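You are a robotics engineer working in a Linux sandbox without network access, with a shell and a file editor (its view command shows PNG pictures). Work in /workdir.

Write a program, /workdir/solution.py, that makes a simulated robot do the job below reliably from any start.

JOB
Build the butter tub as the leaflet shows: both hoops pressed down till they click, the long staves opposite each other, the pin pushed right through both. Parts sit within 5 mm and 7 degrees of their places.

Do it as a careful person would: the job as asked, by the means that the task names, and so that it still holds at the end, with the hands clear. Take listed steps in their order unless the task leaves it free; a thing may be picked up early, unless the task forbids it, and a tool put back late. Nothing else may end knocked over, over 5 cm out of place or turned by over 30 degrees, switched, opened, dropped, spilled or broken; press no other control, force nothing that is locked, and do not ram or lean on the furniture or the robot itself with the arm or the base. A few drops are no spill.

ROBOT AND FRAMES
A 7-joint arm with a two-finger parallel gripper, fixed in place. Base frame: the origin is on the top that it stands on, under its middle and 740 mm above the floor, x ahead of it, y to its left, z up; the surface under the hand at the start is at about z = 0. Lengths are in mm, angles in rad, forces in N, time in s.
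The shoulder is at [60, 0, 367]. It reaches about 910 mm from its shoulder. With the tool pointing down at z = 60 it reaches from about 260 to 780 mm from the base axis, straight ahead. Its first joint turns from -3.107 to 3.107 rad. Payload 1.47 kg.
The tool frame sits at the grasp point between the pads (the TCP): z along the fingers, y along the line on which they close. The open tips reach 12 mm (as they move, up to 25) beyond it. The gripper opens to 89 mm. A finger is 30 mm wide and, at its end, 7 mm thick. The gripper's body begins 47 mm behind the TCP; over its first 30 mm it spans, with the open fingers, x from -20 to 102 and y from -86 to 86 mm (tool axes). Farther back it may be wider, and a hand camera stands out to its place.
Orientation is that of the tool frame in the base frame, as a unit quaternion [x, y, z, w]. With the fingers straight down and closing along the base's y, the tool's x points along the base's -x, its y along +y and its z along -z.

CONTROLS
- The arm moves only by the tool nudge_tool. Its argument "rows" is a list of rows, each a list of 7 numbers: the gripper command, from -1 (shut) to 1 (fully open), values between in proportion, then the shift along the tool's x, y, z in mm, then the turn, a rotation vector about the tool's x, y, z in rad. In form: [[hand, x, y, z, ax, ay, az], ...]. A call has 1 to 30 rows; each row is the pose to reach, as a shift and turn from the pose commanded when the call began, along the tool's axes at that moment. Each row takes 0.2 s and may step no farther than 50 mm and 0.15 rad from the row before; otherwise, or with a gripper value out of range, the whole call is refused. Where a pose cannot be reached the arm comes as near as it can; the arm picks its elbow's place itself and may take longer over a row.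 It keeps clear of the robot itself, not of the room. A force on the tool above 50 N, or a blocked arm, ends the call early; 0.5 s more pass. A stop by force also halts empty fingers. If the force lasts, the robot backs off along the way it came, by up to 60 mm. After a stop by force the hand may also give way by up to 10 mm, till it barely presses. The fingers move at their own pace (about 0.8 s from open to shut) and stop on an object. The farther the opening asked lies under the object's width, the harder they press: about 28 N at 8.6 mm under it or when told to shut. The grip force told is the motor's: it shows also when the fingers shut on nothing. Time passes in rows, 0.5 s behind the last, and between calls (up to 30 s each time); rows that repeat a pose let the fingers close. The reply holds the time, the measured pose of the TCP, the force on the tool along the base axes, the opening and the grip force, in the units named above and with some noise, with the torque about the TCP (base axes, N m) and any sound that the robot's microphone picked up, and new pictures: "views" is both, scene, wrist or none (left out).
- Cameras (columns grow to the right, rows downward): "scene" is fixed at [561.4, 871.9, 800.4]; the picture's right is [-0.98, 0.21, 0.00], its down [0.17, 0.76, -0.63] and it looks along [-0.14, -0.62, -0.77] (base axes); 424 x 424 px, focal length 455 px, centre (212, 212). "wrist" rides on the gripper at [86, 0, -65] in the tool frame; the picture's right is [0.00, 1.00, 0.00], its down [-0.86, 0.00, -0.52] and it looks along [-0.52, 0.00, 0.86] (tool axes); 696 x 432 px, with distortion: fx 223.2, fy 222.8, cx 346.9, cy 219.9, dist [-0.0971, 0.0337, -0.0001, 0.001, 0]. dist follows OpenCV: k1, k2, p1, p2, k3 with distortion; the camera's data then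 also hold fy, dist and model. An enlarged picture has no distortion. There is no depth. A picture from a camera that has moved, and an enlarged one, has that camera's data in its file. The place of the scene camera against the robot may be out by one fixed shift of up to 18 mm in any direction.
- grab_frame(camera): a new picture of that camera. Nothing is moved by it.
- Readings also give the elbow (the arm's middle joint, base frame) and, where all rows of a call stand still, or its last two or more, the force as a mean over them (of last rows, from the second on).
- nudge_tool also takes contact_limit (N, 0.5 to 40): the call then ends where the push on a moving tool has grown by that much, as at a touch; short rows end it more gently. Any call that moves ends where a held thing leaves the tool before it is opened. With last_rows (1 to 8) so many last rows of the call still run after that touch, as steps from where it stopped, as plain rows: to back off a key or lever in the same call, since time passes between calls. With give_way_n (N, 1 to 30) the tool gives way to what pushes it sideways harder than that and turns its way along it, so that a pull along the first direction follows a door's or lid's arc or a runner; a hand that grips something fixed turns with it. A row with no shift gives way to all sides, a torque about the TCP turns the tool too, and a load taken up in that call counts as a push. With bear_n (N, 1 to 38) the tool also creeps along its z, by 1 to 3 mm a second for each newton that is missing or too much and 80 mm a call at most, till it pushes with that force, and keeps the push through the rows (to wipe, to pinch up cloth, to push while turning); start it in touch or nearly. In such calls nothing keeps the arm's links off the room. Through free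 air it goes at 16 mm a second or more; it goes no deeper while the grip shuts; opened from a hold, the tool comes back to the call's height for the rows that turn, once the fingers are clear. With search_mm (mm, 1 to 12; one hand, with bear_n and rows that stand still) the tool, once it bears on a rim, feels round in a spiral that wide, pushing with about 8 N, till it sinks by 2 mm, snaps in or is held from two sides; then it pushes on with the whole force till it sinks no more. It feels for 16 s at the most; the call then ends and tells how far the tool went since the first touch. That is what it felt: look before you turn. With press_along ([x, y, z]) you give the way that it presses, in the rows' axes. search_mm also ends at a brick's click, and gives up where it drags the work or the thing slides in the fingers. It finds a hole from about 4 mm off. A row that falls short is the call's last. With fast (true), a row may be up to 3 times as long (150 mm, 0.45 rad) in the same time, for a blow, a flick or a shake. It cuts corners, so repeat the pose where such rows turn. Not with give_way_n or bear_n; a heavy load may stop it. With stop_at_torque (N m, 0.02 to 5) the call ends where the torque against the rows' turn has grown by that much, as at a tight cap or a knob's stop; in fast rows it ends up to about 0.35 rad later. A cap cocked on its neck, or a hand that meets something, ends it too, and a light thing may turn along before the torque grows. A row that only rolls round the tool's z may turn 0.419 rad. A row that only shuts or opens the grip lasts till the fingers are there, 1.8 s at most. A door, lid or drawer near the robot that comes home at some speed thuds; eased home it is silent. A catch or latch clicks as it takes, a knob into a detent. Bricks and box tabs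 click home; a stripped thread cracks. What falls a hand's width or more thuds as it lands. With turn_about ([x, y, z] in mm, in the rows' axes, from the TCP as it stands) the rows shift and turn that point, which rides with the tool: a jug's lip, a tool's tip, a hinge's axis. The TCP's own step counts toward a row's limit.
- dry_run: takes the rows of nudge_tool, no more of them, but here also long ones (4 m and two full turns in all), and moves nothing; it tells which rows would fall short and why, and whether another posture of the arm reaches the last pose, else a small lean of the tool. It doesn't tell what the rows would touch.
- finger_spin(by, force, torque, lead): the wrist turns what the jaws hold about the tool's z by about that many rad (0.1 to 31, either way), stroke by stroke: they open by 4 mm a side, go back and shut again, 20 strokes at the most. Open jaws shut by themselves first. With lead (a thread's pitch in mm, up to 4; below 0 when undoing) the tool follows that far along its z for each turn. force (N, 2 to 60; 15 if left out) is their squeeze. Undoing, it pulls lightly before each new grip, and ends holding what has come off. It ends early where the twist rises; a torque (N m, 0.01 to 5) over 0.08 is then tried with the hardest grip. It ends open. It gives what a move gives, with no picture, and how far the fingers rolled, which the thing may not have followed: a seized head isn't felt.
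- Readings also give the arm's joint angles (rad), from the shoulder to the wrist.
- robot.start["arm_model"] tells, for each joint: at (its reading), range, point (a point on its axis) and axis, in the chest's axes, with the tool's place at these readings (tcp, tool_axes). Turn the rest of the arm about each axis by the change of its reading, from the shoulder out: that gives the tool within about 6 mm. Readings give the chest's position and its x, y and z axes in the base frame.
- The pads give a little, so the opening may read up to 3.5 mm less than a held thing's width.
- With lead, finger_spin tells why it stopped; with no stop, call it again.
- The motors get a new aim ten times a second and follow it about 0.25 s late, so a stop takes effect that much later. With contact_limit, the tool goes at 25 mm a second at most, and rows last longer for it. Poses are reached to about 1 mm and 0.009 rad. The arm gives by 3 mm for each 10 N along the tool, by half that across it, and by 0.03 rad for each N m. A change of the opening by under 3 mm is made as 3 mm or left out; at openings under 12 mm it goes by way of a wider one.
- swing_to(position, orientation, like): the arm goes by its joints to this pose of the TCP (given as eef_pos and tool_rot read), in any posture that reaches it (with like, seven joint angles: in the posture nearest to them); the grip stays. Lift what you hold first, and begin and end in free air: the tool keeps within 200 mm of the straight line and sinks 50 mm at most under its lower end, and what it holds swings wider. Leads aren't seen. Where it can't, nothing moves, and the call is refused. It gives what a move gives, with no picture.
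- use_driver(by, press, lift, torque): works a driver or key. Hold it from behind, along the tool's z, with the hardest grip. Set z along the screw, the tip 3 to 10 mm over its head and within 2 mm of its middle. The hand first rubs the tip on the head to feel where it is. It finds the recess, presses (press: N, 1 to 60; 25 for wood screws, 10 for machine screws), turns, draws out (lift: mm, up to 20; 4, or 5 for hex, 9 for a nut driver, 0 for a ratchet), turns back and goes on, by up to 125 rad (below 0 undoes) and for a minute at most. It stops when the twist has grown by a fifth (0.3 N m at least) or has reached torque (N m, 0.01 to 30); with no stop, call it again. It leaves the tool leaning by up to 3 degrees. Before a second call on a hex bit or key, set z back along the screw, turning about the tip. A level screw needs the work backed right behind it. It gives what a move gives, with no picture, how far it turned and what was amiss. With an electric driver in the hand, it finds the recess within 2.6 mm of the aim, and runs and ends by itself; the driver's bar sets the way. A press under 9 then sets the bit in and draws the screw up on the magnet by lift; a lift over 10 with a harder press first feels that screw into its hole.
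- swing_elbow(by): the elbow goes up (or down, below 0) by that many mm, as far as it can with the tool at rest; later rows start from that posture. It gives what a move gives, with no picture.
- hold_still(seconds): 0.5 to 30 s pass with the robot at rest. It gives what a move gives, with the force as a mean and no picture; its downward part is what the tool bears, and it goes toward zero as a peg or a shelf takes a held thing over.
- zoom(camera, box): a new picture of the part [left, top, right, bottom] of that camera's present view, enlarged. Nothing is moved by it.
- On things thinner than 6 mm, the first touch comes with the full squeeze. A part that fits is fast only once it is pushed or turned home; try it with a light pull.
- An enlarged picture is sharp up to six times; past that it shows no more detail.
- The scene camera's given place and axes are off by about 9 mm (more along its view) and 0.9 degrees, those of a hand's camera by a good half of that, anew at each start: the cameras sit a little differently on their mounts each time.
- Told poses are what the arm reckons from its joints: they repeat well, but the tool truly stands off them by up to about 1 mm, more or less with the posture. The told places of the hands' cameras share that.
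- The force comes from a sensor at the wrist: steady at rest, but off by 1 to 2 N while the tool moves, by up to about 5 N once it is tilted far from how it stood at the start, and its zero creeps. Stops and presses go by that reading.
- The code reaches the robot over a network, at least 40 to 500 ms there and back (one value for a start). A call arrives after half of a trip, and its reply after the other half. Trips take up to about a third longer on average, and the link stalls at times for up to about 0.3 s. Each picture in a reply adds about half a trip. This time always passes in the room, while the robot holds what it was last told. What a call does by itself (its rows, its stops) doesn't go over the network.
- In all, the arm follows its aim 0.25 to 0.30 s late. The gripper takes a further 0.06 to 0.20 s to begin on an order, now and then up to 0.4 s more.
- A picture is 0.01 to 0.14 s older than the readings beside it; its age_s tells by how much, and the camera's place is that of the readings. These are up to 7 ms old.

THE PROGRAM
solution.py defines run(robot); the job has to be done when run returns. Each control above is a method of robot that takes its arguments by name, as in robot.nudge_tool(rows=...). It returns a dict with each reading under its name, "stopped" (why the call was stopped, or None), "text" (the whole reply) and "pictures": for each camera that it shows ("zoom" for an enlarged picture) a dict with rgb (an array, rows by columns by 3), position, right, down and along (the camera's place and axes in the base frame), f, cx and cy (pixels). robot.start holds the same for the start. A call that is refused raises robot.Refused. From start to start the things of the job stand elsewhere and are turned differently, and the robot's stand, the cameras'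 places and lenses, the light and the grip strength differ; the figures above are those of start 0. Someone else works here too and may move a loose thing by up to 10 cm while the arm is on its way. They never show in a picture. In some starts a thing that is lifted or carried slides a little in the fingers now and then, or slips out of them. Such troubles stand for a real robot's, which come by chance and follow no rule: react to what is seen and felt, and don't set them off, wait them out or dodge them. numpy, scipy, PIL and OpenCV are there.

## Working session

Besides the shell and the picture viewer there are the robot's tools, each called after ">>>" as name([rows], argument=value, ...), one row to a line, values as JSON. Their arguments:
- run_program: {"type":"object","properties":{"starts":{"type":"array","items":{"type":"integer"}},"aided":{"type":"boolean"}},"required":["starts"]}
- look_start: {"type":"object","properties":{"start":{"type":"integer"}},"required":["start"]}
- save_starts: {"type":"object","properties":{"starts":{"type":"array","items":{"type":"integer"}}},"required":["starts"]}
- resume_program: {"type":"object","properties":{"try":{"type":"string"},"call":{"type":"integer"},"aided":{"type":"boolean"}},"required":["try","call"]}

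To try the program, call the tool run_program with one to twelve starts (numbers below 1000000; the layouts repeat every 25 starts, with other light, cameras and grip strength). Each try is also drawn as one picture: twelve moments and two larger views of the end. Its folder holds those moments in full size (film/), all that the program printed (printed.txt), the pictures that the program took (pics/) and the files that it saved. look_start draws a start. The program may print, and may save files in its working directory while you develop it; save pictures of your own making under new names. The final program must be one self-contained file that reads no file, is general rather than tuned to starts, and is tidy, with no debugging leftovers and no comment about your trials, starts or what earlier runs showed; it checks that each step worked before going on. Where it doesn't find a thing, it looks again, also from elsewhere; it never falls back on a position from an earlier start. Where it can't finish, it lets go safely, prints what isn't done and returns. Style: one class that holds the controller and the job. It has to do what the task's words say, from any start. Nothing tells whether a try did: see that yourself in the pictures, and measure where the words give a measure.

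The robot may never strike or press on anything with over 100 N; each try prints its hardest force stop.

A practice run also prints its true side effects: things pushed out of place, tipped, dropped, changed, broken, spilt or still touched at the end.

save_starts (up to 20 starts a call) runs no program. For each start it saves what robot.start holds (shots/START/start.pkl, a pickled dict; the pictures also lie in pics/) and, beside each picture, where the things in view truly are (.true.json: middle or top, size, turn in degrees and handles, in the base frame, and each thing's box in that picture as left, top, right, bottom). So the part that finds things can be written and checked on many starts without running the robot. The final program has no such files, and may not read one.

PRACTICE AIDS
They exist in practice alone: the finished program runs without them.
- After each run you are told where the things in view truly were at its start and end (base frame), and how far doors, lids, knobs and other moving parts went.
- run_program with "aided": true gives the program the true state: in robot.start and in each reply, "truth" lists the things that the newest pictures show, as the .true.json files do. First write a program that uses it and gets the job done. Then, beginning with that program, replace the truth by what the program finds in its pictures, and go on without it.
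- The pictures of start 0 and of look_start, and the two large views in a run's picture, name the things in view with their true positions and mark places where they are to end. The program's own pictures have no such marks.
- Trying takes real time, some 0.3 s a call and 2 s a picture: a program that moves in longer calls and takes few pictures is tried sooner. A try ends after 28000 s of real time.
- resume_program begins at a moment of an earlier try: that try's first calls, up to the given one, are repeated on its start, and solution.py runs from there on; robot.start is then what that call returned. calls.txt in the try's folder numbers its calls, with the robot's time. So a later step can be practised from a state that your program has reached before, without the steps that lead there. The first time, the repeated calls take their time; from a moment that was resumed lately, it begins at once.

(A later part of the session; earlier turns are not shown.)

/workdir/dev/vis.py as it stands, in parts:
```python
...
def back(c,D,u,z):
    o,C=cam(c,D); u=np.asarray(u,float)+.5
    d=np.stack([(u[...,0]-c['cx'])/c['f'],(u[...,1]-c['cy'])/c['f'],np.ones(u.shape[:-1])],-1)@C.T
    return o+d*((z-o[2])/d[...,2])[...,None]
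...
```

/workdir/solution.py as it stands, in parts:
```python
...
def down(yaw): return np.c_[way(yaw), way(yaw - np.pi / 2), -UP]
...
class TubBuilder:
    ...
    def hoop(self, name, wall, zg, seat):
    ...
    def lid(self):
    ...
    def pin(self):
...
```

View /workdir/dev/o.png

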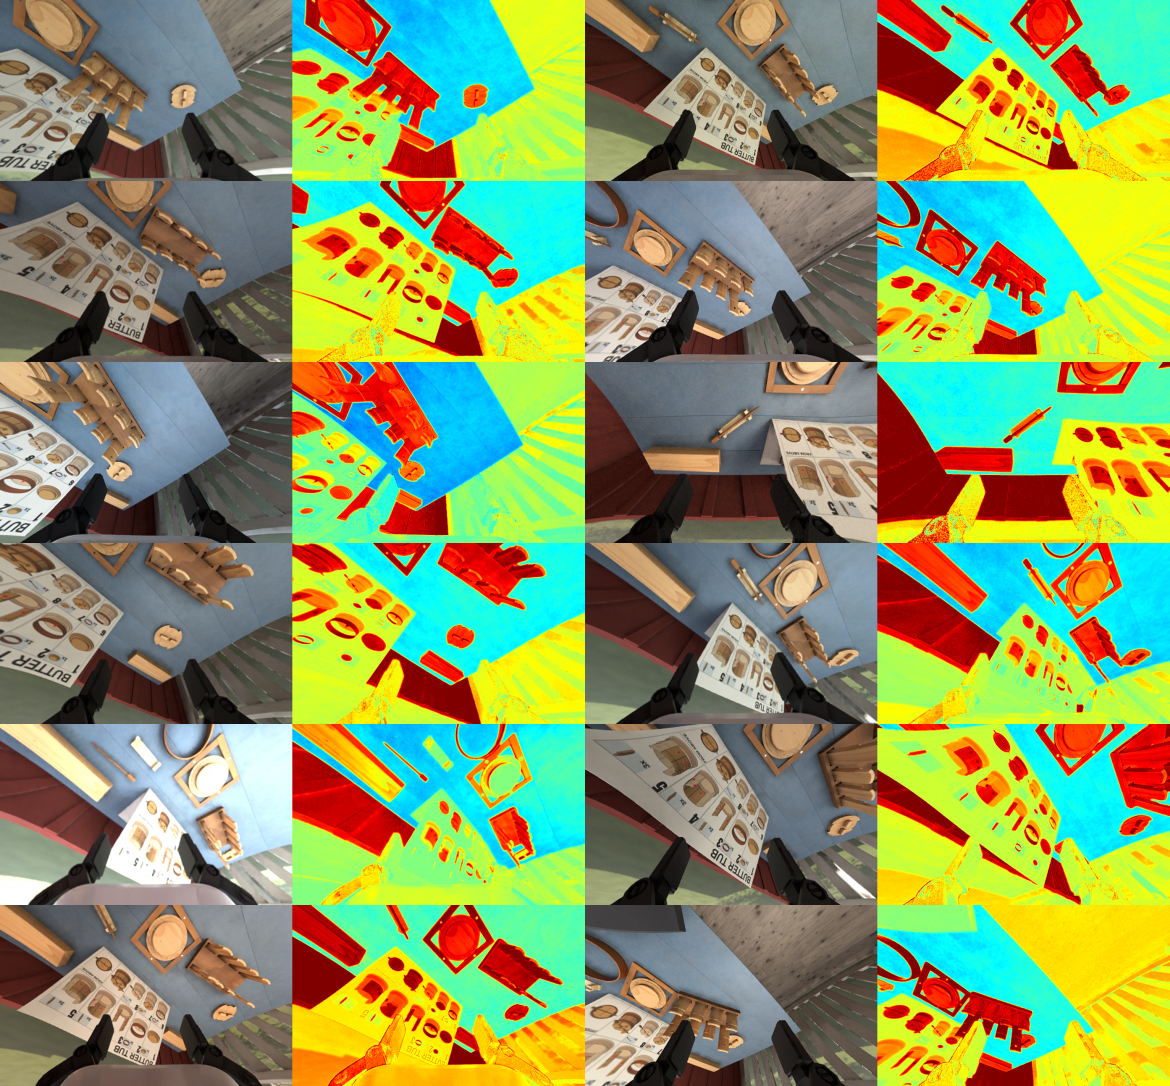

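```bash
mkdir -p /workdir/dev/src && cd /workdir/dev/src && cat > a_head.py <<'E'
"""Builds the butter tub: wide hoop, staves, narrow hoop, lid and pin, in the leaflet's order.

Lengths are in mm and angles in rad. A pose is a 4 x 4 matrix in the base frame. The tub's own
frame has its origin on the table under the bottom, x to the right (along the pin) and y to the back.
"""
from types import SimpleNamespace

import cv2
import numpy as np
from scipy.optimize import least_squares
from scipy.spatial.transform import Rotation
from numpy.linalg import inv, norm

UP = np.array([0.0, 0.0, 1.0])
SHOULDER = np.array([60.0, 0.0, 367.0])
DOWN = np.diag([1.0, -1.0, -1.0, 1.0])
QUARTER = np.pi / 2


class Setback(Exception):
    """A step did not come out as it should."""


# ---------------------------------------------------------------- poses

def shift(x=0.0, y=0.0, z=0.0):
    pose = np.eye(4)
    pose[:3, 3] = x, y, z
    return pose


def turn(x=0.0, y=0.0, z=0.0):
    pose = np.eye(4)
    pose[:3, :3] = Rotation.from_rotvec([x, y, z]).as_matrix()
    return pose


def rotation_vector(pose):
    return Rotation.from_matrix(pose[:3, :3]).as_rotvec()


def place(pose):
    return pose[:3, 3]


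def apply(pose, points):
    return points @ pose[:3, :3].T + place(pose)


def raised(pose, by):
    return shift(z=by) @ pose


def moved_to(pose, point):
    return shift(*(point - place(pose))) @ pose


def at_height(pose, z):
    return raised(pose, z - pose[2, 3])


def wrap(angle):
    return (angle + np.pi) % (2 * np.pi) - np.pi


def way(angle):
    return np.array([np.cos(angle), np.sin(angle), 0.0])


def heading(pose):
    return np.arctan2(pose[1, 0], pose[0, 0])


def level(pose):
    return shift(*place(pose)) @ turn(z=heading(pose))


def bearing(pose):
    return np.arctan2(pose[1, 3] - SHOULDER[1], pose[0, 3] - SHOULDER[0])


def radius(pose):
    return norm((place(pose) - SHOULDER)[:2])


def gap(a, b):
    return norm((place(a) - place(b))[:2])


def polar(angle, r, z, roll=0.0):
    """The tool pointing down, r out from the shoulder's axis, its x turned by roll from outward."""
    return shift(*SHOULDER[:2], z) @ turn(z=angle) @ shift(r) @ turn(z=roll) @ DOWN

E
cat > b_shapes.py <<'E'

# ---------------------------------------------------------------- the parts' shapes
# An edge sample is a row of point, direction and, for a round rod's outline, its signed radius.
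# A solid is a function that tells which points lie inside it.

def arc(r, z, half=np.pi, middle=0.0, step=6.0):
    count = max(3, int(2 * half * r / step))
    a = middle + half * np.linspace(-1, 1, 2 * count + 1)[1::2]
    zero = np.zeros(count)
    return np.c_[r * np.cos(a), r * np.sin(a), zero + z, -np.sin(a), np.cos(a), zero, zero]


def stroke(a, b, step=6.0, rod=0.0):
    a, b = np.array(a, float), np.array(b, float)
    count = max(2, int(norm(b - a) / step))
    t = np.linspace(0, 1, 2 * count + 1)[1::2, None]
    return np.c_[a + t * (b - a), np.tile((b - a) / norm(b - a), (count, 1)), np.full(count, rod)]


def rectangle(x, y, z, step=6.0):
    corners = [(x, y, z), (-x, y, z), (-x, -y, z), (x, -y, z)]
    return np.vstack([stroke(corners[k - 1], corners[k], step) for k in range(4)])


def carried(pose, edges):
    return np.c_[apply(pose, edges[:, :3]), edges[:, 3:6] @ pose[:3, :3].T, edges[:, 6]]


def ring(r0, r1, z0, z1, half=np.pi, pose=np.eye(4)):
    def inside(points):
        x, y, z = np.moveaxis(apply(inv(pose), points), -1, 0)
        r = np.hypot(x, y)
        return (r > r0 + 0.4) & (r < r1 - 0.4) & (z > z0) & (z < z1 - 0.4) & (x >= r * np.cos(half - 0.007))
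    return inside


def block(x, y, z0, z1, pose=np.eye(4)):
    def inside(points):
        u, v, z = np.moveaxis(apply(inv(pose), points), -1, 0)
        return (abs(u) < x - 0.4) & (abs(v) < y - 0.4) & (z > z0) & (z < z1 - 0.4)
    return inside


def part(name, edges, solids, **traits):
    return SimpleNamespace(name=name, edges=np.vstack(edges), solids=solids, pose=None, **traits)


def make_frame():
    edges = [rectangle(96.5, 96.5, 9), rectangle(77, 77, 9), rectangle(96.5, 96.5, 0)]
    return part("frame", edges, [block(96.5, 9.75, 0, 9, turn(z=k * QUARTER) @ shift(y=86.75)) for k in range(4)])


def make_bottom():
    edges = [arc(76, 12), arc(76, 0), arc(67, 16), arc(54.5, 16), arc(54.5, 28), arc(52.5, 30)]
    return part("tub bottom", edges, [ring(-1, r, 0, z) for r, z in ((76, 12), (67, 16), (54.5, 28), (52.5, 30))])


def make_hoop(name, inner, outer, height, **traits):
    edges = [arc(r, z) for r in (inner, outer) for z in (0, height)]
    return part(name, edges, [ring(inner, outer, 0, height)], height=height, **traits)


STAVE_RADIUS = 60.45
STAVE_HALF_ANGLE = np.radians(22)
HOLE_HEIGHT = 116.5


def make_stave(length):
    """Origin at the foot, midway between the pads that hold it; x points out of the tub."""
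    profile = [(56, 0), (67, 0), (67, 78), (64, 78), (64, length - 3), (61.7, length), (56, length)]
    edges = [arc(r, z, STAVE_HALF_ANGLE, step=3) for r, z in profile]
    for side in (way(STAVE_HALF_ANGLE), way(-STAVE_HALF_ANGLE)):
        corners = [r * side + z * UP for r, z in profile]
        edges += [stroke(corners[k - 1], corners[k], 4) for k in range(len(corners))]
    if length > HOLE_HEIGHT:
        edges += [carried(shift(r, 0, HOLE_HEIGHT) @ turn(y=QUARTER), arc(5, 0, step=2)) for r in (55.8, 63.8)]
    axis = shift(-STAVE_RADIUS)
    solids = [ring(56, r, 0, z, STAVE_HALF_ANGLE, axis) for r, z in ((67, 78), (64, length - 3), (61.7, length))]
    name = "long stave" if length > HOLE_HEIGHT else "short stave"
    return part(name, [carried(axis, e) for e in edges], solids, height=length, width=13.0)


def make_stand():
    return part("stave stand", [rectangle(140, 65, 22), rectangle(140, 65, 0)], [block(140, 65, 0, 22)])


def make_lid():
    """The notches lie along x, the cleats along y."""
    notch, edges, solids = 0.474, [], [ring(-1, 54.7, 0, 16.5)]
    for half_turn in (np.eye(4), turn(z=np.pi)):
        outline = [carried(shift(y=26.5), rectangle(7, 18.5, z, 4)) for z in (16.5, 34)]
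        for z in (6, 16.5):
            outline += [arc(54.7, z, notch, step=4), arc(66, z, QUARTER - notch, QUARTER, 4)]
            outline += [stroke(54.7 * way(a) + z * UP, 66 * way(a) + z * UP, 2.5) for a in (notch, -notch)]
        edges += [carried(half_turn, e) for e in outline]
        solids += [ring(0, 66, 6, 16.5, QUARTER - notch, half_turn @ turn(z=QUARTER)),
                   block(7, 18.5, 16, 34, half_turn @ shift(y=26.5))]
    return part("tub lid", edges, solids, height=34, width=13.9)


def make_pin():
    """Origin in the middle, x toward the head."""
    along = turn(y=QUARTER)
    edges = [carried(along, arc(r, x, step=2)) for r, x in ((8.6, 94.5), (8.6, 64.5), (2, -94.5))]
    for side in (1, -1):
        edges += [stroke((-85.5, 0, 0), (64.5, 0, 0), 4, 4 * side), stroke((64.5, 0, 0), (94.5, 0, 0), 3, 8.6 * side)]
    solids = [ring(-1, 4, -90, 65, pose=along), ring(-1, 8.3, 64.9, 94.5, pose=along)]
    return part("locking pin", edges, solids, height=9, width=7.1)

E
cat > d_motion.py <<'E'

class TubBuilder:
    def __init__(self, robot):
        self.robot = robot
        self.hand = 1.0
        self.sounds = []
        self.holding = None
        self.held = None
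        self.tub = None
        self.read(robot.start)
        self.back = bearing(self.tool)
        self.frame, self.bottom, self.stand = make_frame(), make_bottom(), make_stand()
        self.wide = make_hoop("wide hoop", 68.5, 72.3, 28, wall=69.6, width=6.1, seat=13.4)
        self.narrow = make_hoop("narrow hoop", 65.0, 68.6, 19, wall=66.2, width=6.1, seat=95.0)
        self.staves = [make_stave(138 if k in (0, 3) else 100) for k in range(8)]
        self.lid, self.pin = make_lid(), make_pin()
        self.parts = [self.frame, self.bottom, self.stand, self.wide, self.narrow, self.lid, self.pin, *self.staves]
        self.built = []
        self.start_camera(robot.start["pictures"]["wrist"])

    # ------------------------------------------------------------ moving

    def read(self, reply):
        self.reply = reply
        self.tool = shift(*reply["eef_pos"])
        self.tool[:3, :3] = Rotation.from_quat(reply["tool_rot"]).as_matrix()
        self.joints = np.array(reply["joint angles"])
        self.opening = reply["opening"]
        self.sounds += [line for line in reply["text"].splitlines() if line.startswith("heard")]
        if self.holding:
            self.holding.pose = self.tool @ self.held

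    def send(self, poses, **options):
        """Goes through the poses; tells whether nothing stopped the arm."""
        for first in range(0, len(poses), 24):
            steps = [inv(self.tool) @ pose for pose in poses[first:first + 24]]
            rows = [[self.hand, *map(float, place(step)), *map(float, rotation_vector(step))] for step in steps]
            self.read(self.robot.nudge_tool(rows=rows, **options))
            if self.holding and self.opening < self.holding.width - 4.5:
                raise Setback(f"the {self.holding.name} slipped out")
            if self.reply["stopped"]:
                return False
        return True

    def line(self, goal, step=36.0, **options):
        change = inv(self.tool) @ goal
        travel, spin = place(change), rotation_vector(change)
        count = int(max(1, np.ceil(norm(travel) / step), np.ceil(norm(spin) / 0.12)))
        shares = np.arange(1, count + 1) / count
        return self.send([self.tool @ shift(*travel * s) @ turn(*spin * s) for s in shares], **options)

    def move(self, goal, step=36.0):
        if not self.line(goal, step) or norm(place(self.tool) - place(goal)) > 6:
            raise Setback("the arm did not get where it should")

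    def settle(self, goal, point=(0, 0, 0)):
        """Moves until the given point of the tool's frame is closely in place."""
        point = np.array(point, float)
        for _ in range(4):
            self.move(goal)
            if norm(apply(self.tool, point) - apply(goal, point)) < 0.6:
                break

    def touch(self, goal, force=4.0, step=5.0):
        """Goes gently toward the goal; tells whether it met something."""
        return not self.line(goal, step, contact_limit=force)

    def grip(self, width):
        self.hand = float(np.clip(width / 44.4 - 1, -1, 1))
        self.read(self.robot.nudge_tool(rows=[[self.hand, 0, 0, 0, 0, 0, 0]] * 2))

    def across(self, goal):
        """Goes round the robot's base to the goal, rolling the way that the last joint allows."""
        start = self.tool
        a0, a1 = (wrap(bearing(pose) - self.back) for pose in (start, goal))
        roll = self.joints[6] + a1 - a0
        spin = roll - wrap(roll - heading(goal) + heading(start))
        lean = rotation_vector(inv(start) @ turn(z=-spin) @ goal)
        t = np.linspace(0, 1, 400)
        path = np.array([place(polar(self.back + a0 + s * (a1 - a0), 1 / ((1 - s) / radius(start) + s / radius(goal)),
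                                     (1 - s) * start[2, 3] + s * goal[2, 3])) for s in t])
        run = np.r_[0, np.cumsum(norm(np.diff(path, axis=0), axis=1))] + 1e-6 * t
        count = int(max(1, np.ceil(run[-1] / 38), np.ceil((abs(spin) + norm(lean)) / 0.12)))
        poses = [moved_to(turn(z=s * spin) @ start @ turn(*lean * s), path[abs(run / run[-1] - s).argmin()])
                 for s in np.arange(1, count + 1) / count]
        if not self.send(poses) or norm(place(self.tool) - place(goal)) > 10:
            raise Setback("the arm did not get where it should")

    def ceiling(self, pose):
        """Branches hang over the table's left end."""
        return 340.0 if self.tub is None else np.interp((inv(self.tub) @ pose)[0, 3], [-480, -410], [170, 340])

    def travel(self, goal, height=260.0):
        """Rises to the height, crosses over and comes down at the goal."""
        if gap(self.tool, goal) < 40:
            height = max(goal[2, 3], self.tool[2, 3])
        if min(height, self.ceiling(self.tool)) > self.tool[2, 3] + 3:
            self.move(at_height(self.tool, min(height, self.ceiling(self.tool))))
        self.across(at_height(goal, max(min(height, self.ceiling(goal)), goal[2, 3])))
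        if self.tool[2, 3] > goal[2, 3] + 2:
            self.move(goal)

    def flipped(self):
        return abs(self.joints[4]) > QUARTER

    @staticmethod
    def strain(pose, flipped):
        """How near a pose comes to the limits of the arm, with the wrist flipped or not."""
        r, off = radius(pose), abs(wrap(bearing(pose) - heading(pose)))
        near, far = (140, 525) if flipped else (225, 705)
        roll = np.pi - off if flipped else off
        return max(0, near - r, r - far) + 100 * max(0, roll - 2.6) + 0.3 * max(0, 330 - r) * max(0, off - 1.9)

    def choose(self, options):
        """Of (cost, tool poses, plan) options, gives the easiest plan and sets the wrist for it."""
        def effort(choice):
            (cost, poses, _), flipped = choice
            return cost + sum(self.strain(pose, flipped) for pose in poses) + 8 * (flipped != self.flipped())
        (_, _, plan), flipped = min(((option, f) for option in options for f in (False, True)), key=effort)
        if flipped != self.flipped() or not flipped and abs(self.joints[4]) > 0.8:
            self.set_wrist(flipped)
        return plan

    def set_wrist(self, flipped):
        pose = polar(self.back, 330, 330, -QUARTER)
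        self.travel(pose, 330)
        like = [0.1, -0.2, -0.1, 2.1, 2.9, -1.3, -1.4] if flipped else [0, -0.5, 0, 2.5, 0, 1.15, 1.57]
        like[0] += float(wrap(self.back))
        orientation = Rotation.from_matrix(pose[:3, :3]).as_quat().tolist()
        self.read(self.robot.swing_to(position=place(pose).tolist(), orientation=orientation, like=like))

    def load(self):
        self.read(self.robot.hold_still(seconds=0.5))
        return np.r_[self.reply["wrist_force"], self.reply["moment"]]

    def press(self, roll_axis=np.zeros(3)):
        """Presses down ever harder, giving way sideways and about the axis; tells whether it clicked."""
        self.sounds.clear()
        idle, load, start = self.load(), np.zeros(6), self.tool
        slant = UP + 0.3 * way(bearing(self.tool))
        sunk = 0.0
        while not any("snap" in sound for sound in self.sounds) and load[2] < 37 and sunk < 26:
            sink = 1.5 if load[2] < 3 else 1.8
            sunk += sink
            drift = 0.3 * load[:3] * (1, 1, 0) - sink * (slant if load[2] > 1.5 else UP)
            roll = 0.03 * roll_axis * (load[3:] @ roll_axis - 0.006 * load[2])
            if not self.line(moved_to(turn(*roll) @ self.tool, place(self.tool) + drift)):
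                break
            load = self.load() - idle
            self.note('press', self.tool[2, 3], load.round(2))
        self.line(shift(*(slant * max(load[2], 0) / 2.6 + 3 * UP)) @ self.tool, step=5)
        self.move(raised(start, 45))
        return any("snap" in sound for sound in self.sounds)

E
cat > f_job.py <<'E'
    # ------------------------------------------------------------ handling

    @staticmethod
    def within_reach(pose):
        """The tool pose, leant outward as far as a distant place asks."""
        for lean in np.arange(0, 0.6, 0.02):
            out = radius(pose) - 76 * np.cos(lean) - 247 * np.sin(lean)
            up = pose[2, 3] + 247 * np.cos(lean) - 76 * np.sin(lean) - SHOULDER[2]
            if np.hypot(out, up) < 638:
                break
        return moved_to(turn(*np.cross(way(bearing(pose)), UP) * lean) @ pose, place(pose))

    def take(self, thing, grasp, opening, width=None):
        """Grips the thing at a tool pose given in its own frame, looking at it on the way down."""
        def target():
            return self.within_reach(level(thing.pose @ shift(*place(grasp))) @ moved_to(grasp, np.zeros(3)))
        clear = thing.height + 32 - grasp[2, 3]
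        self.grip(opening)
        self.travel(raised(target(), clear + 55))
        self.track(thing)
        self.move(raised(target(), clear))
        self.track(thing)
        self.settle(raised(target(), clear))
        if self.touch(target(), step=8):
            raise Setback(f"the fingers met something on the way to the {thing.name}")
        self.grip(0)
        if abs(self.opening - (width or thing.width)) > 2:
            raise Setback(f"the fingers did not close on the {thing.name}")
        self.held = inv(self.tool) @ thing.pose
        self.holding = thing
        self.centre_in_pads(inv(grasp))

    def centre_in_pads(self, nominal):
        """The pads square the thing up; only its place and pitch between them are its own."""
        change = self.held @ inv(nominal)
        self.held = shift(change[0, 3], 0, change[2, 3]) @ turn(y=rotation_vector(change)[1]) @ nominal
        self.holding.pose = self.tool @ self.held

    def aim(self, goal):
        """The tool pose that puts the held thing at the goal."""
        return goal @ inv(self.held)

    def carry(self, goal, height):
        """Takes the held thing over to the goal, with its origin at this height on the way."""
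        self.travel(self.aim(goal), height + self.tool[2, 3] - self.holding.pose[2, 3])
        self.check_hold()

    def lower(self, goal, force=4.0, beyond=3.0):
        """Sets the held thing down; gives how far above the goal it came to rest."""
        self.touch(self.aim(raised(goal, -beyond)), force)
        return self.holding.pose[2, 3] - goal[2, 3]

    def release(self, goal, margin=10.0, rise=70.0):
        thing, self.holding = self.holding, None
        thing.pose = goal
        self.grip(self.opening + margin)
        self.move(raised(self.tool, rise))

    def lift(self, by):
        self.move(raised(self.tool, 24), step=8)
        self.move(raised(self.tool, by - 24))
        self.check_hold()

    # ------------------------------------------------------------ the job

    def set_hoop(self, hoop):
        self.find(hoop)
        options = []
        for a in np.radians(np.arange(0, 360, 30)):
            for roll in (QUARTER, -QUARTER):
                grasp = shift(hoop.wall, 0, hoop.height + (9 if hoop is self.wide else 15)) @ turn(z=roll) @ DOWN
                pose = moved_to(self.tub @ turn(z=a), place(hoop.pose))
                for b in (0, -0.8, 0.8):
                    goal = self.tub @ turn(z=QUARTER + b) @ shift(z=hoop.seat)
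                    cost = 10 * abs(wrap(a - 1)) + 5 * abs(b) + 30 * max(0, -(inv(self.tub) @ goal @ grasp)[0, 0])
                    options.append((cost, [pose @ grasp, goal @ grasp], (pose, grasp, goal)))
        hoop.pose, grasp, goal = self.choose(options)
        self.take(hoop, grasp, 36)
        self.held = inv(grasp)
        self.lift(90)
        top = 30 if hoop is self.wide else 154
        self.carry(at_height(goal, top + 35), 200)
        self.settle(self.aim(at_height(goal, top + 6)), place(self.held))
        proud = self.lower(goal, beyond=1.0 if hoop is self.wide else -9)
        self.note('hoop proud', proud)
        if proud > (3 if hoop is self.wide else 12):
            raise Setback(f"the {hoop.name} caught on the way down")
        self.release(goal, 8)
        self.inspect(hoop)

    def take_pin(self, along, goals):
        width = 16.3 if along > 70 else None
        grasp = shift(along, 0, max(19, 26 - (self.pin.pose @ shift(along))[2, 3])) @ DOWN
        if along > 70:
            grasp = shift(along, 0, 17.7) @ DOWN
        self.choose([(0, [pose @ grasp for pose in (self.pin.pose, *goals)], None)])
        self.take(self.pin, grasp, 32, width)
        self.lift(60)

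    def park_pin(self):
        """Lays the held pin on a free part of the table, its head to the right."""
        spot = self.spot @ shift(z=6.3) @ turn(y=-0.028)
        self.carry(raised(spot, 45), 200)
        self.lower(spot, 2.5)
        self.release(spot, 22, 80)

    def fetch_pin(self):
        """Brings the pin nearer where its middle is too far out."""
        self.find(self.pin)
        self.spot = self.free_spot(110, 30)
        if radius(self.pin.pose) > 700:
            self.take_pin(min((-70, 80), key=lambda x: radius(self.pin.pose @ shift(x))), [self.spot])
            self.park_pin()

    def click_wide(self):
        """The pin, laid across the hoop, brings the fingertips' push to both its sides."""
        self.fetch_pin()
        bar = self.tub @ turn(z=0.5)
        goal = bar @ shift(15, 0, self.wide.seat + self.wide.height + 4)
        self.take_pin(-15, [goal])
        self.carry(raised(goal, 35), 200)
        self.settle(self.aim(raised(goal, 8)))
        self.lower(goal, 2)
        self.release(goal, 13, 60)
        self.inspect(self.pin)
        self.grip(0)
        middle = self.pin.pose @ shift((inv(self.pin.pose) @ self.tub)[0, 3])
        self.settle(raised(level(middle), 31.5) @ DOWN)
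        clicked = self.press()
        self.take_pin(-15, [self.spot])
        self.park_pin()
        if not clicked:
            raise Setback("the wide hoop did not click")
        self.wide.pose = at_height(self.wide.pose, 12)

    def set_stave(self, angle):
        goal = self.tub @ turn(z=angle) @ shift(STAVE_RADIUS, 0, 16)
        length = 138 if abs(np.sin(angle)) < 0.1 else 100
        if self.stand.pose is None or not self.built:
            self.find(self.stand)
        options = []
        for stave in self.staves:
            if stave.height == length and not any(stave is other for other in self.built):
                for roll in (QUARTER, -QUARTER):
                    grasp = shift(0, 0, 86 if length == 100 else 125) @ turn(z=roll) @ DOWN
                    if length == 138:
                        grasp = shift(-1.5) @ grasp
                    cost = -0.1 * (inv(self.tub) @ stave.pose)[0, 3]
                    options.append((cost, [stave.pose @ grasp, goal @ grasp], (stave, grasp)))
        stave, grasp = self.choose(options)
        stave.width = 13.0 if length == 100 else 10.0
        self.take(stave, grasp, 27)
        self.lift(135)
        self.carry(goal @ shift(12, 0, 165), 185)
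        if self.touch(self.aim(goal @ shift(12, 0, 36)), step=10):
            raise Setback("the stave met something on the way down")
        self.check_hold()
        self.settle(self.aim(goal @ shift(5, 0, 32)), place(self.held))
        self.settle(self.aim(goal @ shift(-1.0, 0, 29)), place(self.held))
        proud = self.lower(goal @ shift(-0.7), 5, 4)
        self.note('stave proud', proud, self.reply['wrist_force'])
        if proud > 5:
            raise Setback("the stave caught on the way down")
        self.release(goal, 11, 215 - self.tool[2, 3])
        self.built.append(stave)
        self.inspect(stave)

    def click_narrow(self):
        """One finger presses on the near rim, the other on the pin, whose head lies on the far rim."""
        self.find(self.pin)
        bar = self.tub @ turn(z=QUARTER)
        goal = bar @ shift(0.8, 0, 121.3) @ turn(y=-0.021)
        self.take_pin(0, [goal])
        self.carry(raised(goal, 65), 200)
        self.settle(self.aim(raised(goal, 12)))
        self.lower(goal, 2)
        self.release(goal, 11, 60)
        self.inspect(self.pin)
        options = []
        for side in (1, -1):
            finger = bar @ turn(z=0.366 * side) @ shift(-69.1, 0, 114.4) @ turn(z=-0.106 * side)
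            for roll in (QUARTER, -QUARTER):
                pose = finger @ turn(y=-np.radians(7.3)) @ shift(47.9, 0, 12) @ turn(z=roll) @ DOWN
                options.append((0, [pose], (pose, -finger[:3, 1])))
        pose, axis = self.choose(options)
        self.travel(raised(pose, 55), 200)
        self.grip(89)
        self.move(raised(pose, 12))
        self.settle(raised(pose, 4), (0, 0, 12))
        clicked = self.press(axis)
        self.take_pin(0, [self.spot])
        self.park_pin()
        if not clicked:
            raise Setback("the narrow hoop did not click")
        self.narrow.pose = at_height(self.narrow.pose, 93.5)

    def draw_lid_nearer(self):
        """Slides a distant lid in under the fingertips, which rest on its top beside the cleats."""
        outward = shift(*place(self.lid.pose)) @ turn(z=bearing(self.lid.pose))
        sides = [self.lid.pose @ shift(x) for x in (36, -36)]
        start = moved_to(outward @ turn(z=-QUARTER) @ DOWN, place(min(sides, key=radius)) + 41 * UP)
        start = moved_to(self.lid.pose @ turn(z=QUARTER) @ DOWN, place(start))
        if abs(wrap(heading(start) - bearing(start))) > QUARTER:
            start = start @ turn(z=np.pi)
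        self.choose([(0, [start], None)])
        self.grip(0)
        self.travel(self.within_reach(raised(start, 50)))
        self.track(self.lid)
        self.touch(raised(self.within_reach(start), -6), 3)
        pull = way(bearing(start)) * (680 - radius(self.lid.pose))
        self.move(shift(*pull) @ raised(self.tool, -1), step=10)
        self.note('drag', self.reply['wrist_force'])
        self.move(raised(self.tool, 60))
        self.lid.pose = shift(*pull) @ self.lid.pose
        self.find(self.lid)

    def set_lid(self):
        self.find(self.lid)
        if radius(self.lid.pose) > 705:
            self.draw_lid_nearer()
        options = []
        for roll in (QUARTER, -QUARTER):
            grasp = shift(z=44) @ turn(z=roll) @ DOWN
            for goal in (self.tub @ shift(z=110), self.tub @ shift(z=110) @ turn(z=np.pi)):
                options.append((0, [self.lid.pose @ grasp, goal @ grasp], (grasp, goal)))
        grasp, goal = self.choose(options)
        self.take(self.lid, grasp, 36)
        self.lift(70)
        self.carry(raised(goal, 75), 190)
        self.settle(self.aim(raised(goal, 48)), place(self.held))
        proud = self.lower(goal)
        self.note('lid proud', proud)
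        if proud > 3:
            raise Setback("the lid caught on the way down")
        self.release(goal, 16)
        self.inspect(self.lid)

    def set_pin(self):
        self.find(self.pin)
        goal = self.tub @ shift(0.5, 0, 16 + HOLE_HEIGHT)
        self.take_pin(82, [goal @ shift(175), goal])
        self.carry(goal @ shift(178), 190)
        tip = apply(self.held, np.array([-94.5, 0, 0]))
        self.settle(self.aim(goal @ shift(166)), tip)
        for out in (135, 50, 0):
            if self.touch(self.aim(goal @ shift(out)), 4):
                break
        short = (inv(goal) @ self.pin.pose)[0, 3]
        self.note('pin short', short, self.reply['wrist_force'])
        if short > 4:
            raise Setback("the pin caught on the way in")
        self.release(goal, 14)
        self.inspect(self.pin)

    def recover(self):
        if self.holding:
            raise Setback("holding")
        self.grip(max(self.opening, 20))
        self.move(raised(self.tool, 70))

    def attempt(self, step, *arguments):
        for tries_left in (2, 1, 0):
            try:
                return step(*arguments)
            except Setback as setback:
                print(setback)
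                if not tries_left:
                    raise
                self.recover()

    def build(self):
        self.survey()
        self.attempt(self.set_hoop, self.wide)
        self.attempt(self.click_wide)
        for angle in (0, 180, 90, 45, 135, -90, -45, -135):
            self.attempt(self.set_stave, np.radians(angle))
        self.attempt(self.set_hoop, self.narrow)
        self.attempt(self.click_narrow)
        self.attempt(self.set_lid)
        self.attempt(self.set_pin)

E
cat > e_eyes0.py <<'E'
    # ------------------------------------------------------------ seeing

    def start_camera(self, picture):
        self.lens = picture
        told = np.eye(4)
        told[:3] = np.c_[picture["right"], picture["down"], picture["along"], picture["position"]]
        self.mount = inv(self.tool) @ told

    def zoom(self, points, margin):
        q = apply(inv(self.tool @ self.mount), points)
        q = q[q[:, 2] > 20]
        xy = q[:, :2] / q[:, 2:]
        r2 = np.minimum((xy ** 2).sum(1, keepdims=True), 3)
        uv = xy * (1 + self.lens["dist"][0] * r2 + self.lens["dist"][1] * r2 ** 2) * self.lens["f"] + (self.lens["cx"], self.lens["cy"])
        m = margin * self.lens["f"] / q[:, 2:]
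        size = np.array(self.lens["rgb"].shape[1::-1])
        low, high = np.clip((uv - m).min(0), 0, size - 60), np.clip((uv + m).max(0), 60, size)
        return self.robot.zoom(camera="wrist", box=[*map(float, low), *map(float, high)])

E
cat > z_aid0.py <<'E'

import pickle, traceback
np.set_printoptions(precision=2, suppress=True, linewidth=170)
class Aided(TubBuilder):
    def __init__(self, robot):
        self.log = []; self.T = {}; self.known = []
        super().__init__(robot)
    def note(self, *a): print('    ', *[round(float(x), 1) if isinstance(x, float) else x for x in a])
    def read(self, reply):
        super().read(reply)
        for l in reply['text'].split('\n'):
            if l.startswith(('heard', 'out of')) or l.startswith('stopped') and 'as was asked' not in l: print('   !!', l[:200], place(self.tool), self.joints, self.opening)
    def choose(self, options):
        plan = super().choose(options); print('  flipped', self.flipped()); return plan
    def keep(self, kind, thing, reply, key):
        for t in reply['truth']:
            if 'stave' not in t['name'] or 'stand' in t['name']: self.T[t['name']] = t
        self.log.append(dict(kind=kind, name=thing and thing.name, index=[p is thing for p in self.parts].index(True) if thing else None, pic=reply['pictures'][key], truth=reply['truth'],
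            tool=self.tool, eef=reply.get('eef_pos'), opening=self.opening, poses=[p.pose for p in self.parts], held=self.held if self.holding else None, tub=self.tub, joints=self.joints))
        return reply['truth']
    def wide_look(self, kind='wide', thing=None): return self.keep(kind, thing, self.robot.grab_frame(camera='wrist'), 'wrist')
    def close_look(self, kind, thing, margin): return self.keep(kind, thing, self.zoom(apply(thing.pose, thing.edges[:, :3]), margin), 'zoom')
    def true_pose(self, thing, t):
        c, a = np.array(t['centre']), np.radians(t['yaw'])
        if 'hoop' in thing.name: return shift(*c[:2], t['foot_top_z'][0]) @ turn(z=heading(thing.pose) if thing.pose is not None else 0)
        if thing is self.pin: return shift(*c) @ turn(z=a) @ turn(y=-.028 if c[2] < 10 else -.021 if 110 < c[2] < 128 else 0)
        if thing.name.endswith('stave'): return shift(*c[:2], t['foot_top_z'][0]) @ turn(z=a - QUARTER) @ shift(1.0)
        return shift(*c[:2], t['foot_top_z'][0]) @ turn(z=a)
    def mine(self, thing, ts):
        ts = [t for t in ts if t['name'] == thing.name]
        if thing.name.endswith('stave'): ts = sorted([t for t in ts if norm((t['centre'] - place(thing.pose))[:2]) < 40], key=lambda t: norm((t['centre'] - place(thing.pose))[:2]))
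        return ts[0] if ts else None
    def set_stand(self):
        for k, s in enumerate(self.staves):
            if not any(s is b for b in self.built): s.pose = self.stand.pose @ shift(105 - 70 * (k % 4), 45 if k < 4 else -45, 8) @ turn(z=-QUARTER) @ shift(1.0)
    def survey(self):
        for t in self.robot.start['truth']: self.T[t['name']] = t
        self.move(at_height(self.tool, 320))
        for da in (0, -.9, .9):
            self.across(polar(self.back + da, 330, 320)); ts = self.wide_look()
            if any(t['name'] == 'tub bottom' for t in ts): break
        self.bottom.pose = self.frame.pose = self.true_pose(self.bottom, self.T['tub bottom'])
        self.back = bearing(self.frame.pose); self.set_wrist(False)
        for roll, z in ((-1.9, 230), (-.6, 150), (.6, 230), (1.9, 150)):
            self.across(polar(self.back, max(radius(self.frame.pose), 260), z, roll)); self.close_look('calib', self.frame, 15)
        self.move(at_height(self.tool, 320))
        for da in (-.9, .9):
            self.across(polar(self.back + da, 400, 320)); self.wide_look()
        self.tub = self.bottom.pose; self.back = heading(self.tub) + QUARTER
        for p in self.parts:
            if p.name in self.T and not p.name.endswith('stave') and p is not self.bottom: p.pose = self.true_pose(p, self.T[p.name])
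        self.set_stand()
        for p, xy in ((self.lid, (-500, -40)), (self.narrow, (390, -60)), (self.wide, (190, -50)), (self.pin, (220, 140))):
            if p.pose is None: p.pose = self.tub @ shift(*xy)
    def find(self, thing):
        for _ in range(3):
            pose = thing.pose
            self.travel(polar(bearing(pose), np.clip(radius(pose), 240, 500 if self.flipped() else 640), 270 if thing is self.stand else 170, -QUARTER))
            t = self.mine(thing, self.wide_look('find', thing))
            if t is None: raise Setback('not seen ' + thing.name)
            thing.pose = self.true_pose(thing, t)
            if thing is self.stand: self.set_stand()
            self.close_look('found', thing, 45 if thing is self.stand else 20)
            if gap(pose, thing.pose) > 8: print('EVENT moved (find)', thing.name, place(pose), t)
            if gap(pose, thing.pose) < 120: return
    def track(self, thing):
        t = self.mine(thing, self.close_look('track', thing, 14))
        if t is None or gap(self.true_pose(thing, t), thing.pose) > 8:
            print('EVENT moved (track)', thing.name, place(thing.pose), place(self.tool), t)
            if thing.name.endswith('stave'): self.stand.pose = self.true_pose(self.stand, self.T['stave stand']); self.move(raised(self.tool, 60)); self.find(self.stand)
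            raise Setback('moved')
        thing.pose = self.true_pose(thing, t)
    def check_hold(self):
        thing = self.holding; t = self.mine(thing, self.close_look('held', thing, 22))
        if t is None: print('EVENT held thing not seen', thing.name); return
        mid = np.array([-1.0, 0, thing.height / 2]) if thing.name.endswith('stave') else np.array([0, 0, 0 if thing is self.pin else thing.height / 2])
        want, got = apply(self.held, mid), apply(inv(self.tool), np.array(t['centre'])); tilt = np.degrees(np.arccos(min(1, thing.pose[2, 2])))
        print('    held', thing.name, got - want, 'tilt', t['tilt'], round(tilt, 1), 'open', self.opening, 'z', round(self.tool[2, 3]))
        if norm(got - want) > 4 or abs(t['tilt'] - tilt) > 3 and thing is not self.pin:
            print('EVENT slide', thing.name, got - want, t); self.wide_look('slide', thing); self.robot.grab_frame(camera='scene')
            if thing.name.endswith('stave') and tilt < 2: self.held = turn(y=np.radians(t['tilt']) * np.sign((got - want)[0])) @ self.held
            self.held = shift(*(got - apply(self.held, mid)) * (1, 0, 1)) @ self.held; thing.pose = self.tool @ self.held
    def inspect(self, thing):
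        t = self.mine(thing, self.close_look('inspect', thing, 14))
        print('  -> ', thing.name, t and ((inv(thing.pose) @ self.true_pose(thing, t))[:3, 3], round(np.degrees(wrap(heading(self.true_pose(thing, t)) - heading(thing.pose)))), t['tilt']))
        if t and thing is self.pin: thing.pose = self.true_pose(thing, t)
    def free_spot(self, *a):
        best = []
        for x in range(220, 420, 10):
            for y in range(-120, 130, 10):
                c = self.tub @ shift(x, y); pts = [place(c @ shift(s)) for s in np.linspace(-95, 110, 9)]; d = 45
                for n, r in (('narrow hoop', 70), ('pin rest', 62)):
                    if n in self.T: d = min(d, min(norm((p - self.T[n]['centre'])[:2]) - r for p in pts))
                d = min(d, min(np.hypot(max(0, p[0] - 131), max(0, abs(p[1]) - 137)) - 40 for p in pts))
                best.append((d - .02 * np.hypot(x - 230, y) - max(0, radius(c) - 560), x, y))
        b = max(best); print('spot', b); return self.tub @ shift(*b[1:])
def run(robot):
    b = Aided(robot)
    try: b.build(); print('DONE', b.reply['clock'])
    except Setback as e:
        print('FAILED', e); b.wide_look('fail'); print(robot.grab_frame(camera='scene')['truth'])
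    except Exception: print('CRASH', traceback.format_exc())
    pickle.dump(dict(start={k: v for k, v in robot.start.items()}, log=b.log), open('log.pkl', 'wb'))
E
cat a_head.py b_shapes.py d_motion.py e_eyes0.py f_job.py z_aid0.py > ../../solution.py && cd ../.. && python -c "
import solution as s
for m in (s.make_frame(),s.make_bottom(),s.make_stave(100),s.make_stave(138),s.make_lid(),s.make_pin(),s.make_stand()): print(m.name,m.edges.shape)"
```

```text
frame (356, 7)
tub bottom (396, 7)
short stave (221, 7)
long stave (289, 7)
tub lid (320, 7)
locking pin (154, 7)
stave stand (268, 7)
```

>>> run_program(starts=[27,28], aided=true)

```text
start 27: the program ran to its end; ended at 551 s after 358 calls; force stops 0; side effects: bt stave0 is still touched; bt stave1 is still touched; picture: runs/040_start27/film.png
truly, at the start (base frame, mm): long stave middle [707.0, 227.0, 77.0], turned -135.0 degrees; short stave middle [643.0, 290.0, 58.0], turned -135.0 degrees; short stave middle [594.0, 241.0, 58.0], turned -135.0 degrees; short stave middle [544.0, 191.0, 58.0], turned -135.0 degrees; long stave middle [559.0, 78.0, 77.0], turned -135.0 degrees; short stave middle [495.0, 141.0, 58.0], turned -135.0 degrees; short stave middle [658.0, 177.0, 58.0], turned -135.0 degrees; short stave middle [608.0, 128.0, 58.0], turned -135.0 degrees; tub lid middle [706.0, 436.0, 17.0], turned -38.0 degrees; locking pin middle [399.0, -272.0, 22.0], turned -126.0 degrees; wide hoop middle [244.0, -140.0, 14.0], turned -131.0 degrees; narrow hoop middle [58.0, -247.0, 10.0], turned -113.0 degrees; pin rest middle [401.0, -270.0, 12.0], turned -126.0 degrees; tub bottom middle [389.0, 7.0, 15.0], turned -135.0 degrees; juniper billet middle [346.0, -488.0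, 28.0], turned -137.0 degrees; tub leaflet middle [686.0, -99.0, 133.0], turned -134.0 degrees
truly, at the end (base frame, mm): long stave middle [432.0, 49.0, 85.0], turned 135.0 degrees; short stave middle [390.0, 66.0, 72.0], turned 179.0 degrees; short stave middle [330.0, 7.0, 66.0], turned -89.0 degrees; short stave middle [448.0, 7.0, 66.0], turned 90.0 degrees; long stave middle [347.0, -35.0, 85.0], turned -46.0 degrees; short stave middle [431.0, -36.0, 66.0], turned 44.0 degrees; short stave middle [347.0, 48.0, 66.0], turned -135.0 degrees; short stave middle [390.0, -52.0, 66.0], turned -1.0 degrees; tub lid middle [706.0, 436.0, 17.0], turned -38.0 degrees; locking pin middle [255.0, -170.0, 6.0], turned -135.0 degrees; wide hoop middle [390.0, 7.0, 26.0], turned -102.0 degrees; narrow hoop middle [58.0, -247.0, 10.0], turned -113.0 degrees; tub bottom middle [390.0, 7.0, 15.0], turned -135.0 degrees; stave stand middle [601.0, 184.0, 11.0], turned -135.0 degrees; tub leaflet middle [686.0, -99.0, 133.0], turned -134.0 degrees; pin rest middle [401.0, -270.0, 12.0], turned -126.0 degrees
d short stave [ 0.63  0.4  -1.5 ] tilt 0 0.0 open 13.2 z 227
    held short stave [0.77 0.26 0.3 ] tilt 0 0.2 open 13.2 z 267
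    held short stave [ 0.54 -0.04 -0.2 ] tilt 1 0.2 open 13.2 z 137
     stave proud 5.8 [-1.1, 0.3, 2.2]
the stave caught on the way down
FAILED holding
[{'name': 'long stave', 'centre': [432.0, 49.0, 85.0], 'size': [51.0, 15.0, 138.0], 'yaw': 135.0, 'tilt': 0, 'foot_top_z': [16.0, 154.0]}, {'name': 'short stave', 'centre': [390.0, 66.0, 72.0], 'size': [51.0, 15.0, 100.0], 'yaw': 179.0, 'tilt': 1, 'foot_top_z': [21.0, 122.0]}, {'name': 'short stave', 'centre': [330.0, 7.0, 66.0], 'size': [51.0, 15.0, 100.0], 'yaw': -89.0, 'tilt': 0, 'foot_top_z': [16.0, 116.0]}, {'name': 'short stave', 'centre': [448.0, 7.0, 66.0], 'size': [51.0, 15.0, 100.0], 'yaw': 90.0, 'tilt': 0, 'foot_top_z': [16.0, 116.0]}, {'name': 'long stave', 'centre': [347.0, -35.0, 85.0], 'size': [51.0, 15.0, 138.0], 'yaw': -46.0, 'tilt': 0, 'foot_top_z': [16.0, 154.0]}, {'name': 'short stave', 'centre': [431.0, -36.0, 66.0], 'size': [51.0, 15.0, 100.0], 'yaw': 44.0, 'tilt': 0, 'foot_top_z': [16.0, 116.0]}, {'name': 'short stave', 'centre': [347.0, 48.0, 66.0], 'size': [51.0, 15.0, 100.0], 'yaw': -135.0, 'tilt': 0, 'foot_top_z': [16.0, 116.0]}, {'name': 'short stave', 'centre': [390.0, -52.0, 66.0], 'size': [51.0, 15.0, 100.0], 'yaw': -1.0, 'tilt': 0, 'foot_top_z': [16.0, 116.0]}, {'name': 'tub lid', 'centre': [706.0, 436.0, 17.0], 'size': [118.0, 132.0, 34.0], 'yaw': -38.0, 'tilt': 0, 'foot_top_z': [0.0, 34.0]}, {'name': 'locking pin', 'centre': [255.0, -170.0, 6.0], 'size': [189.0, 18.0, 18.0], 'yaw': -135.0, 'tilt': 23, 'foot_top_z': [-8.0, 21.0]}, {'name': 'wide hoop', 'centre': [390.0, 7.0, 26.0], 'size': [145.0, 145.0, 28.0], 'yaw': -102.0, 'tilt': 0, 'foot_top_z': [12.0, 40.0]}, {'name': 'narrow hoop', 'centre': [58.0, -247.0, 10.0], 'size': [138.0, 138.0, 19.0], 'yaw': -113.0, 'tilt': 0, 'foot_top_z':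 [0.0, 19.0]}, {'name': 'tub bottom', 'centre': [390.0, 7.0, 15.0], 'size': [152.0, 152.0, 30.0], 'yaw': -135.0, 'tilt': 0, 'foot_top_z': [0.0, 30.0]}, {'name': 'stave stand', 'centre': [601.0, 184.0, 11.0], 'size': [280.0, 130.0, 22.0], 'yaw': -135.0, 'tilt': 0, 'foot_top_z': [0.0, 22.0]}, {'name': 'tub leaflet', 'centre': [686.0, -99.0, 133.0], 'size': [420.0, 193.0, 265.0], 'yaw': -134.0, 'tilt': 0, 'foot_top_z': [0.0, 265.0]}, {'name': 'pin rest', 'centre': [401.0, -270.0, 12.0], 'size': [120.0, 32.0, 24.0], 'yaw': -126.0, 'tilt': 0, 'foot_top_z': [0.0, 24.0]}]

start 28: the program ran to its end; ended at 167 s after 115 calls; force stops 0; side effects: bt pin is still touched; picture: runs/040_start28/film.png
truly, at the start (base frame, mm): long stave middle [559.0, 129.0, 77.0], turned -138.0 degrees; short stave middle [499.0, 195.0, 58.0], turned -138.0 degrees; short stave middle [447.0, 149.0, 58.0], turned -138.0 degrees; short stave middle [395.0, 102.0, 58.0], turned -138.0 degrees; long stave middle [403.0, -12.0, 77.0], turned -138.0 degrees; short stave middle [342.0, 55.0, 58.0], turned -138.0 degrees; short stave middle [507.0, 82.0, 58.0], turned -138.0 degrees; short stave middle [455.0, 35.0, 58.0], turned -138.0 degrees; tub lid middle [740.0, 252.0, 17.0], turned -28.0 degrees; locking pin middle [166.0, -378.0, 22.0], turned -135.0 degrees; wide hoop middle [135.0, -228.0, 14.0], turned -148.0 degrees; narrow hoop middle [-54.0, -325.0, 10.0], turned -125.0 degrees; tub leaflet middle [553.0, -191.0, 133.0], turned -144.0 degrees; stave stand middle [450.0, 92.0, 11.0], turned -138.0 degrees; tub bottom middle [283.0, -99.0, 15.0], turned -135.0 degrees
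truly, at the end (base frame, mm): long stave middle [559.0, 129.0, 77.0], turned -138.0 degrees; short stave middle [499.0, 195.0, 58.0], turned -138.0 degrees; short stave middle [447.0, 149.0, 58.0], turned -138.0 degrees; short stave middle [395.0, 102.0, 58.0], turned -138.0 degrees; long stave middle [403.0, -12.0, 77.0], turned -138.0 degrees; short stave middle [342.0, 55.0, 58.0], turned -138.0 degrees; short stave middle [507.0, 82.0, 58.0], turned -138.0 degrees; short stave middle [455.0, 35.0, 58.0], turned -138.0 degrees; tub lid middle [740.0, 252.0, 17.0], turned -28.0 degrees; locking pin middle [137.0, -262.0, 121.0], turned -135.0 degrees; wide hoop middle [283.0, -99.0, 26.0], turned -119.0 degrees; narrow hoop middle [-54.0, -325.0, 10.0], turned -125.0 degrees; pin rest middle [168.0, -376.0, 12.0], turned -135.0 degrees; tub bottom middle [283.0, -99.0, 15.0], turned -135.0 degrees; juniper billet middle [241.0, -594.0, 28.0], turned -137.0 degrees; tub leaflet middle [553.0, -191.0, 133.0], turned -144.0 degrees
! out of reach, approached as far as the arm can: row 3 (row 3: joint 1, 2 at its end (1 is at the shoulder); short by 11.0 mm and 0.0 rad) [ 147.5 -251.5  139.6] [-3.06  2.05  1.65  2.84 -1.68  2.07  2.08] 7.2
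the arm did not get where it should
FAILED holding
[{'name': 'long stave', 'centre': [559.0, 129.0, 77.0], 'size': [51.0, 15.0, 138.0], 'yaw': -138.0, 'tilt': 0, 'foot_top_z': [8.0, 146.0]}, {'name': 'short stave', 'centre': [499.0, 195.0, 58.0], 'size': [51.0, 15.0, 100.0], 'yaw': -138.0, 'tilt': 0, 'foot_top_z': [8.0, 108.0]}, {'name': 'short stave', 'centre': [447.0, 149.0, 58.0], 'size': [51.0, 15.0, 100.0], 'yaw': -138.0, 'tilt': 0, 'foot_top_z': [8.0, 108.0]}, {'name': 'short stave', 'centre': [395.0, 102.0, 58.0], 'size': [51.0, 15.0, 100.0], 'yaw': -138.0, 'tilt': 0, 'foot_top_z': [8.0, 108.0]}, {'name': 'long stave', 'centre': [403.0, -12.0, 77.0], 'size': [51.0, 15.0, 138.0], 'yaw': -138.0, 'tilt': 0, 'foot_top_z': [8.0, 146.0]}, {'name': 'short stave', 'centre': [342.0, 55.0, 58.0], 'size': [51.0, 15.0, 100.0], 'yaw': -138.0, 'tilt': 0, 'foot_top_z': [8.0, 108.0]}, {'name': 'short stave', 'centre': [507.0, 82.0, 58.0], 'size': [51.0, 15.0, 100.0], 'yaw': -138.0, 'tilt': 0, 'foot_top_z': [8.0, 108.0]}, {'name': 'short stave', 'centre': [455.0, 35.0, 58.0], 'size': [51.0, 15.0, 100.0], 'yaw': -138.0, 'tilt': 0, 'foot_top_z': [8.0, 108.0]}, {'name': 'tub lid', 'centre': [740.0, 252.0, 17.0], 'size': [118.0, 132.0, 34.0], 'yaw': -28.0, 'tilt': 0, 'foot_top_z': [0.0, 34.0]}, {'name': 'locking pin', 'centre': [137.0, -262.0, 121.0], 'size': [189.0, 18.0, 18.0], 'yaw': -135.0, 'tilt': 2, 'foot_top_z': [110.0, 133.0]}, {'name': 'wide hoop', 'centre': [283.0, -99.0, 26.0], 'size': [145.0, 145.0, 28.0], 'yaw': -119.0, 'tilt': 0, 'foot_top_z': [12.0, 40.0]}, {'name': 'narrow hoop', 'centre': [-54.0, -325.0, 10.0], 'size': [138.0, 138.0, 19.0], 'yaw': -125.0, 'tilt': 0, 'foot_top_z': [0.0, 19.0]}, {'name': 'pin rest', 'centre': [168.0, -376.0, 12.0], 'size': [120.0, 32.0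, 24.0], 'yaw': -135.0, 'tilt': 0, 'foot_top_z': [0.0, 24.0]}, {'name': 'tub bottom', 'centre': [283.0, -99.0, 15.0], 'size': [152.0, 152.0, 30.0], 'yaw': -135.0, 'tilt': 0, 'foot_top_z': [0.0, 30.0]}, {'name': 'juniper billet', 'centre': [241.0, -594.0, 28.0], 'size': [280.0, 80.0, 55.0], 'yaw': -137.0, 'tilt': 0, 'foot_top_z': [0.0, 55.0]}, {'name': 'tub leaflet', 'centre': [553.0, -191.0, 133.0], 'size': [420.0, 193.0, 265.0], 'yaw': -144.0, 'tilt': 0, 'foot_top_z': [0.0, 265.0]}]
```

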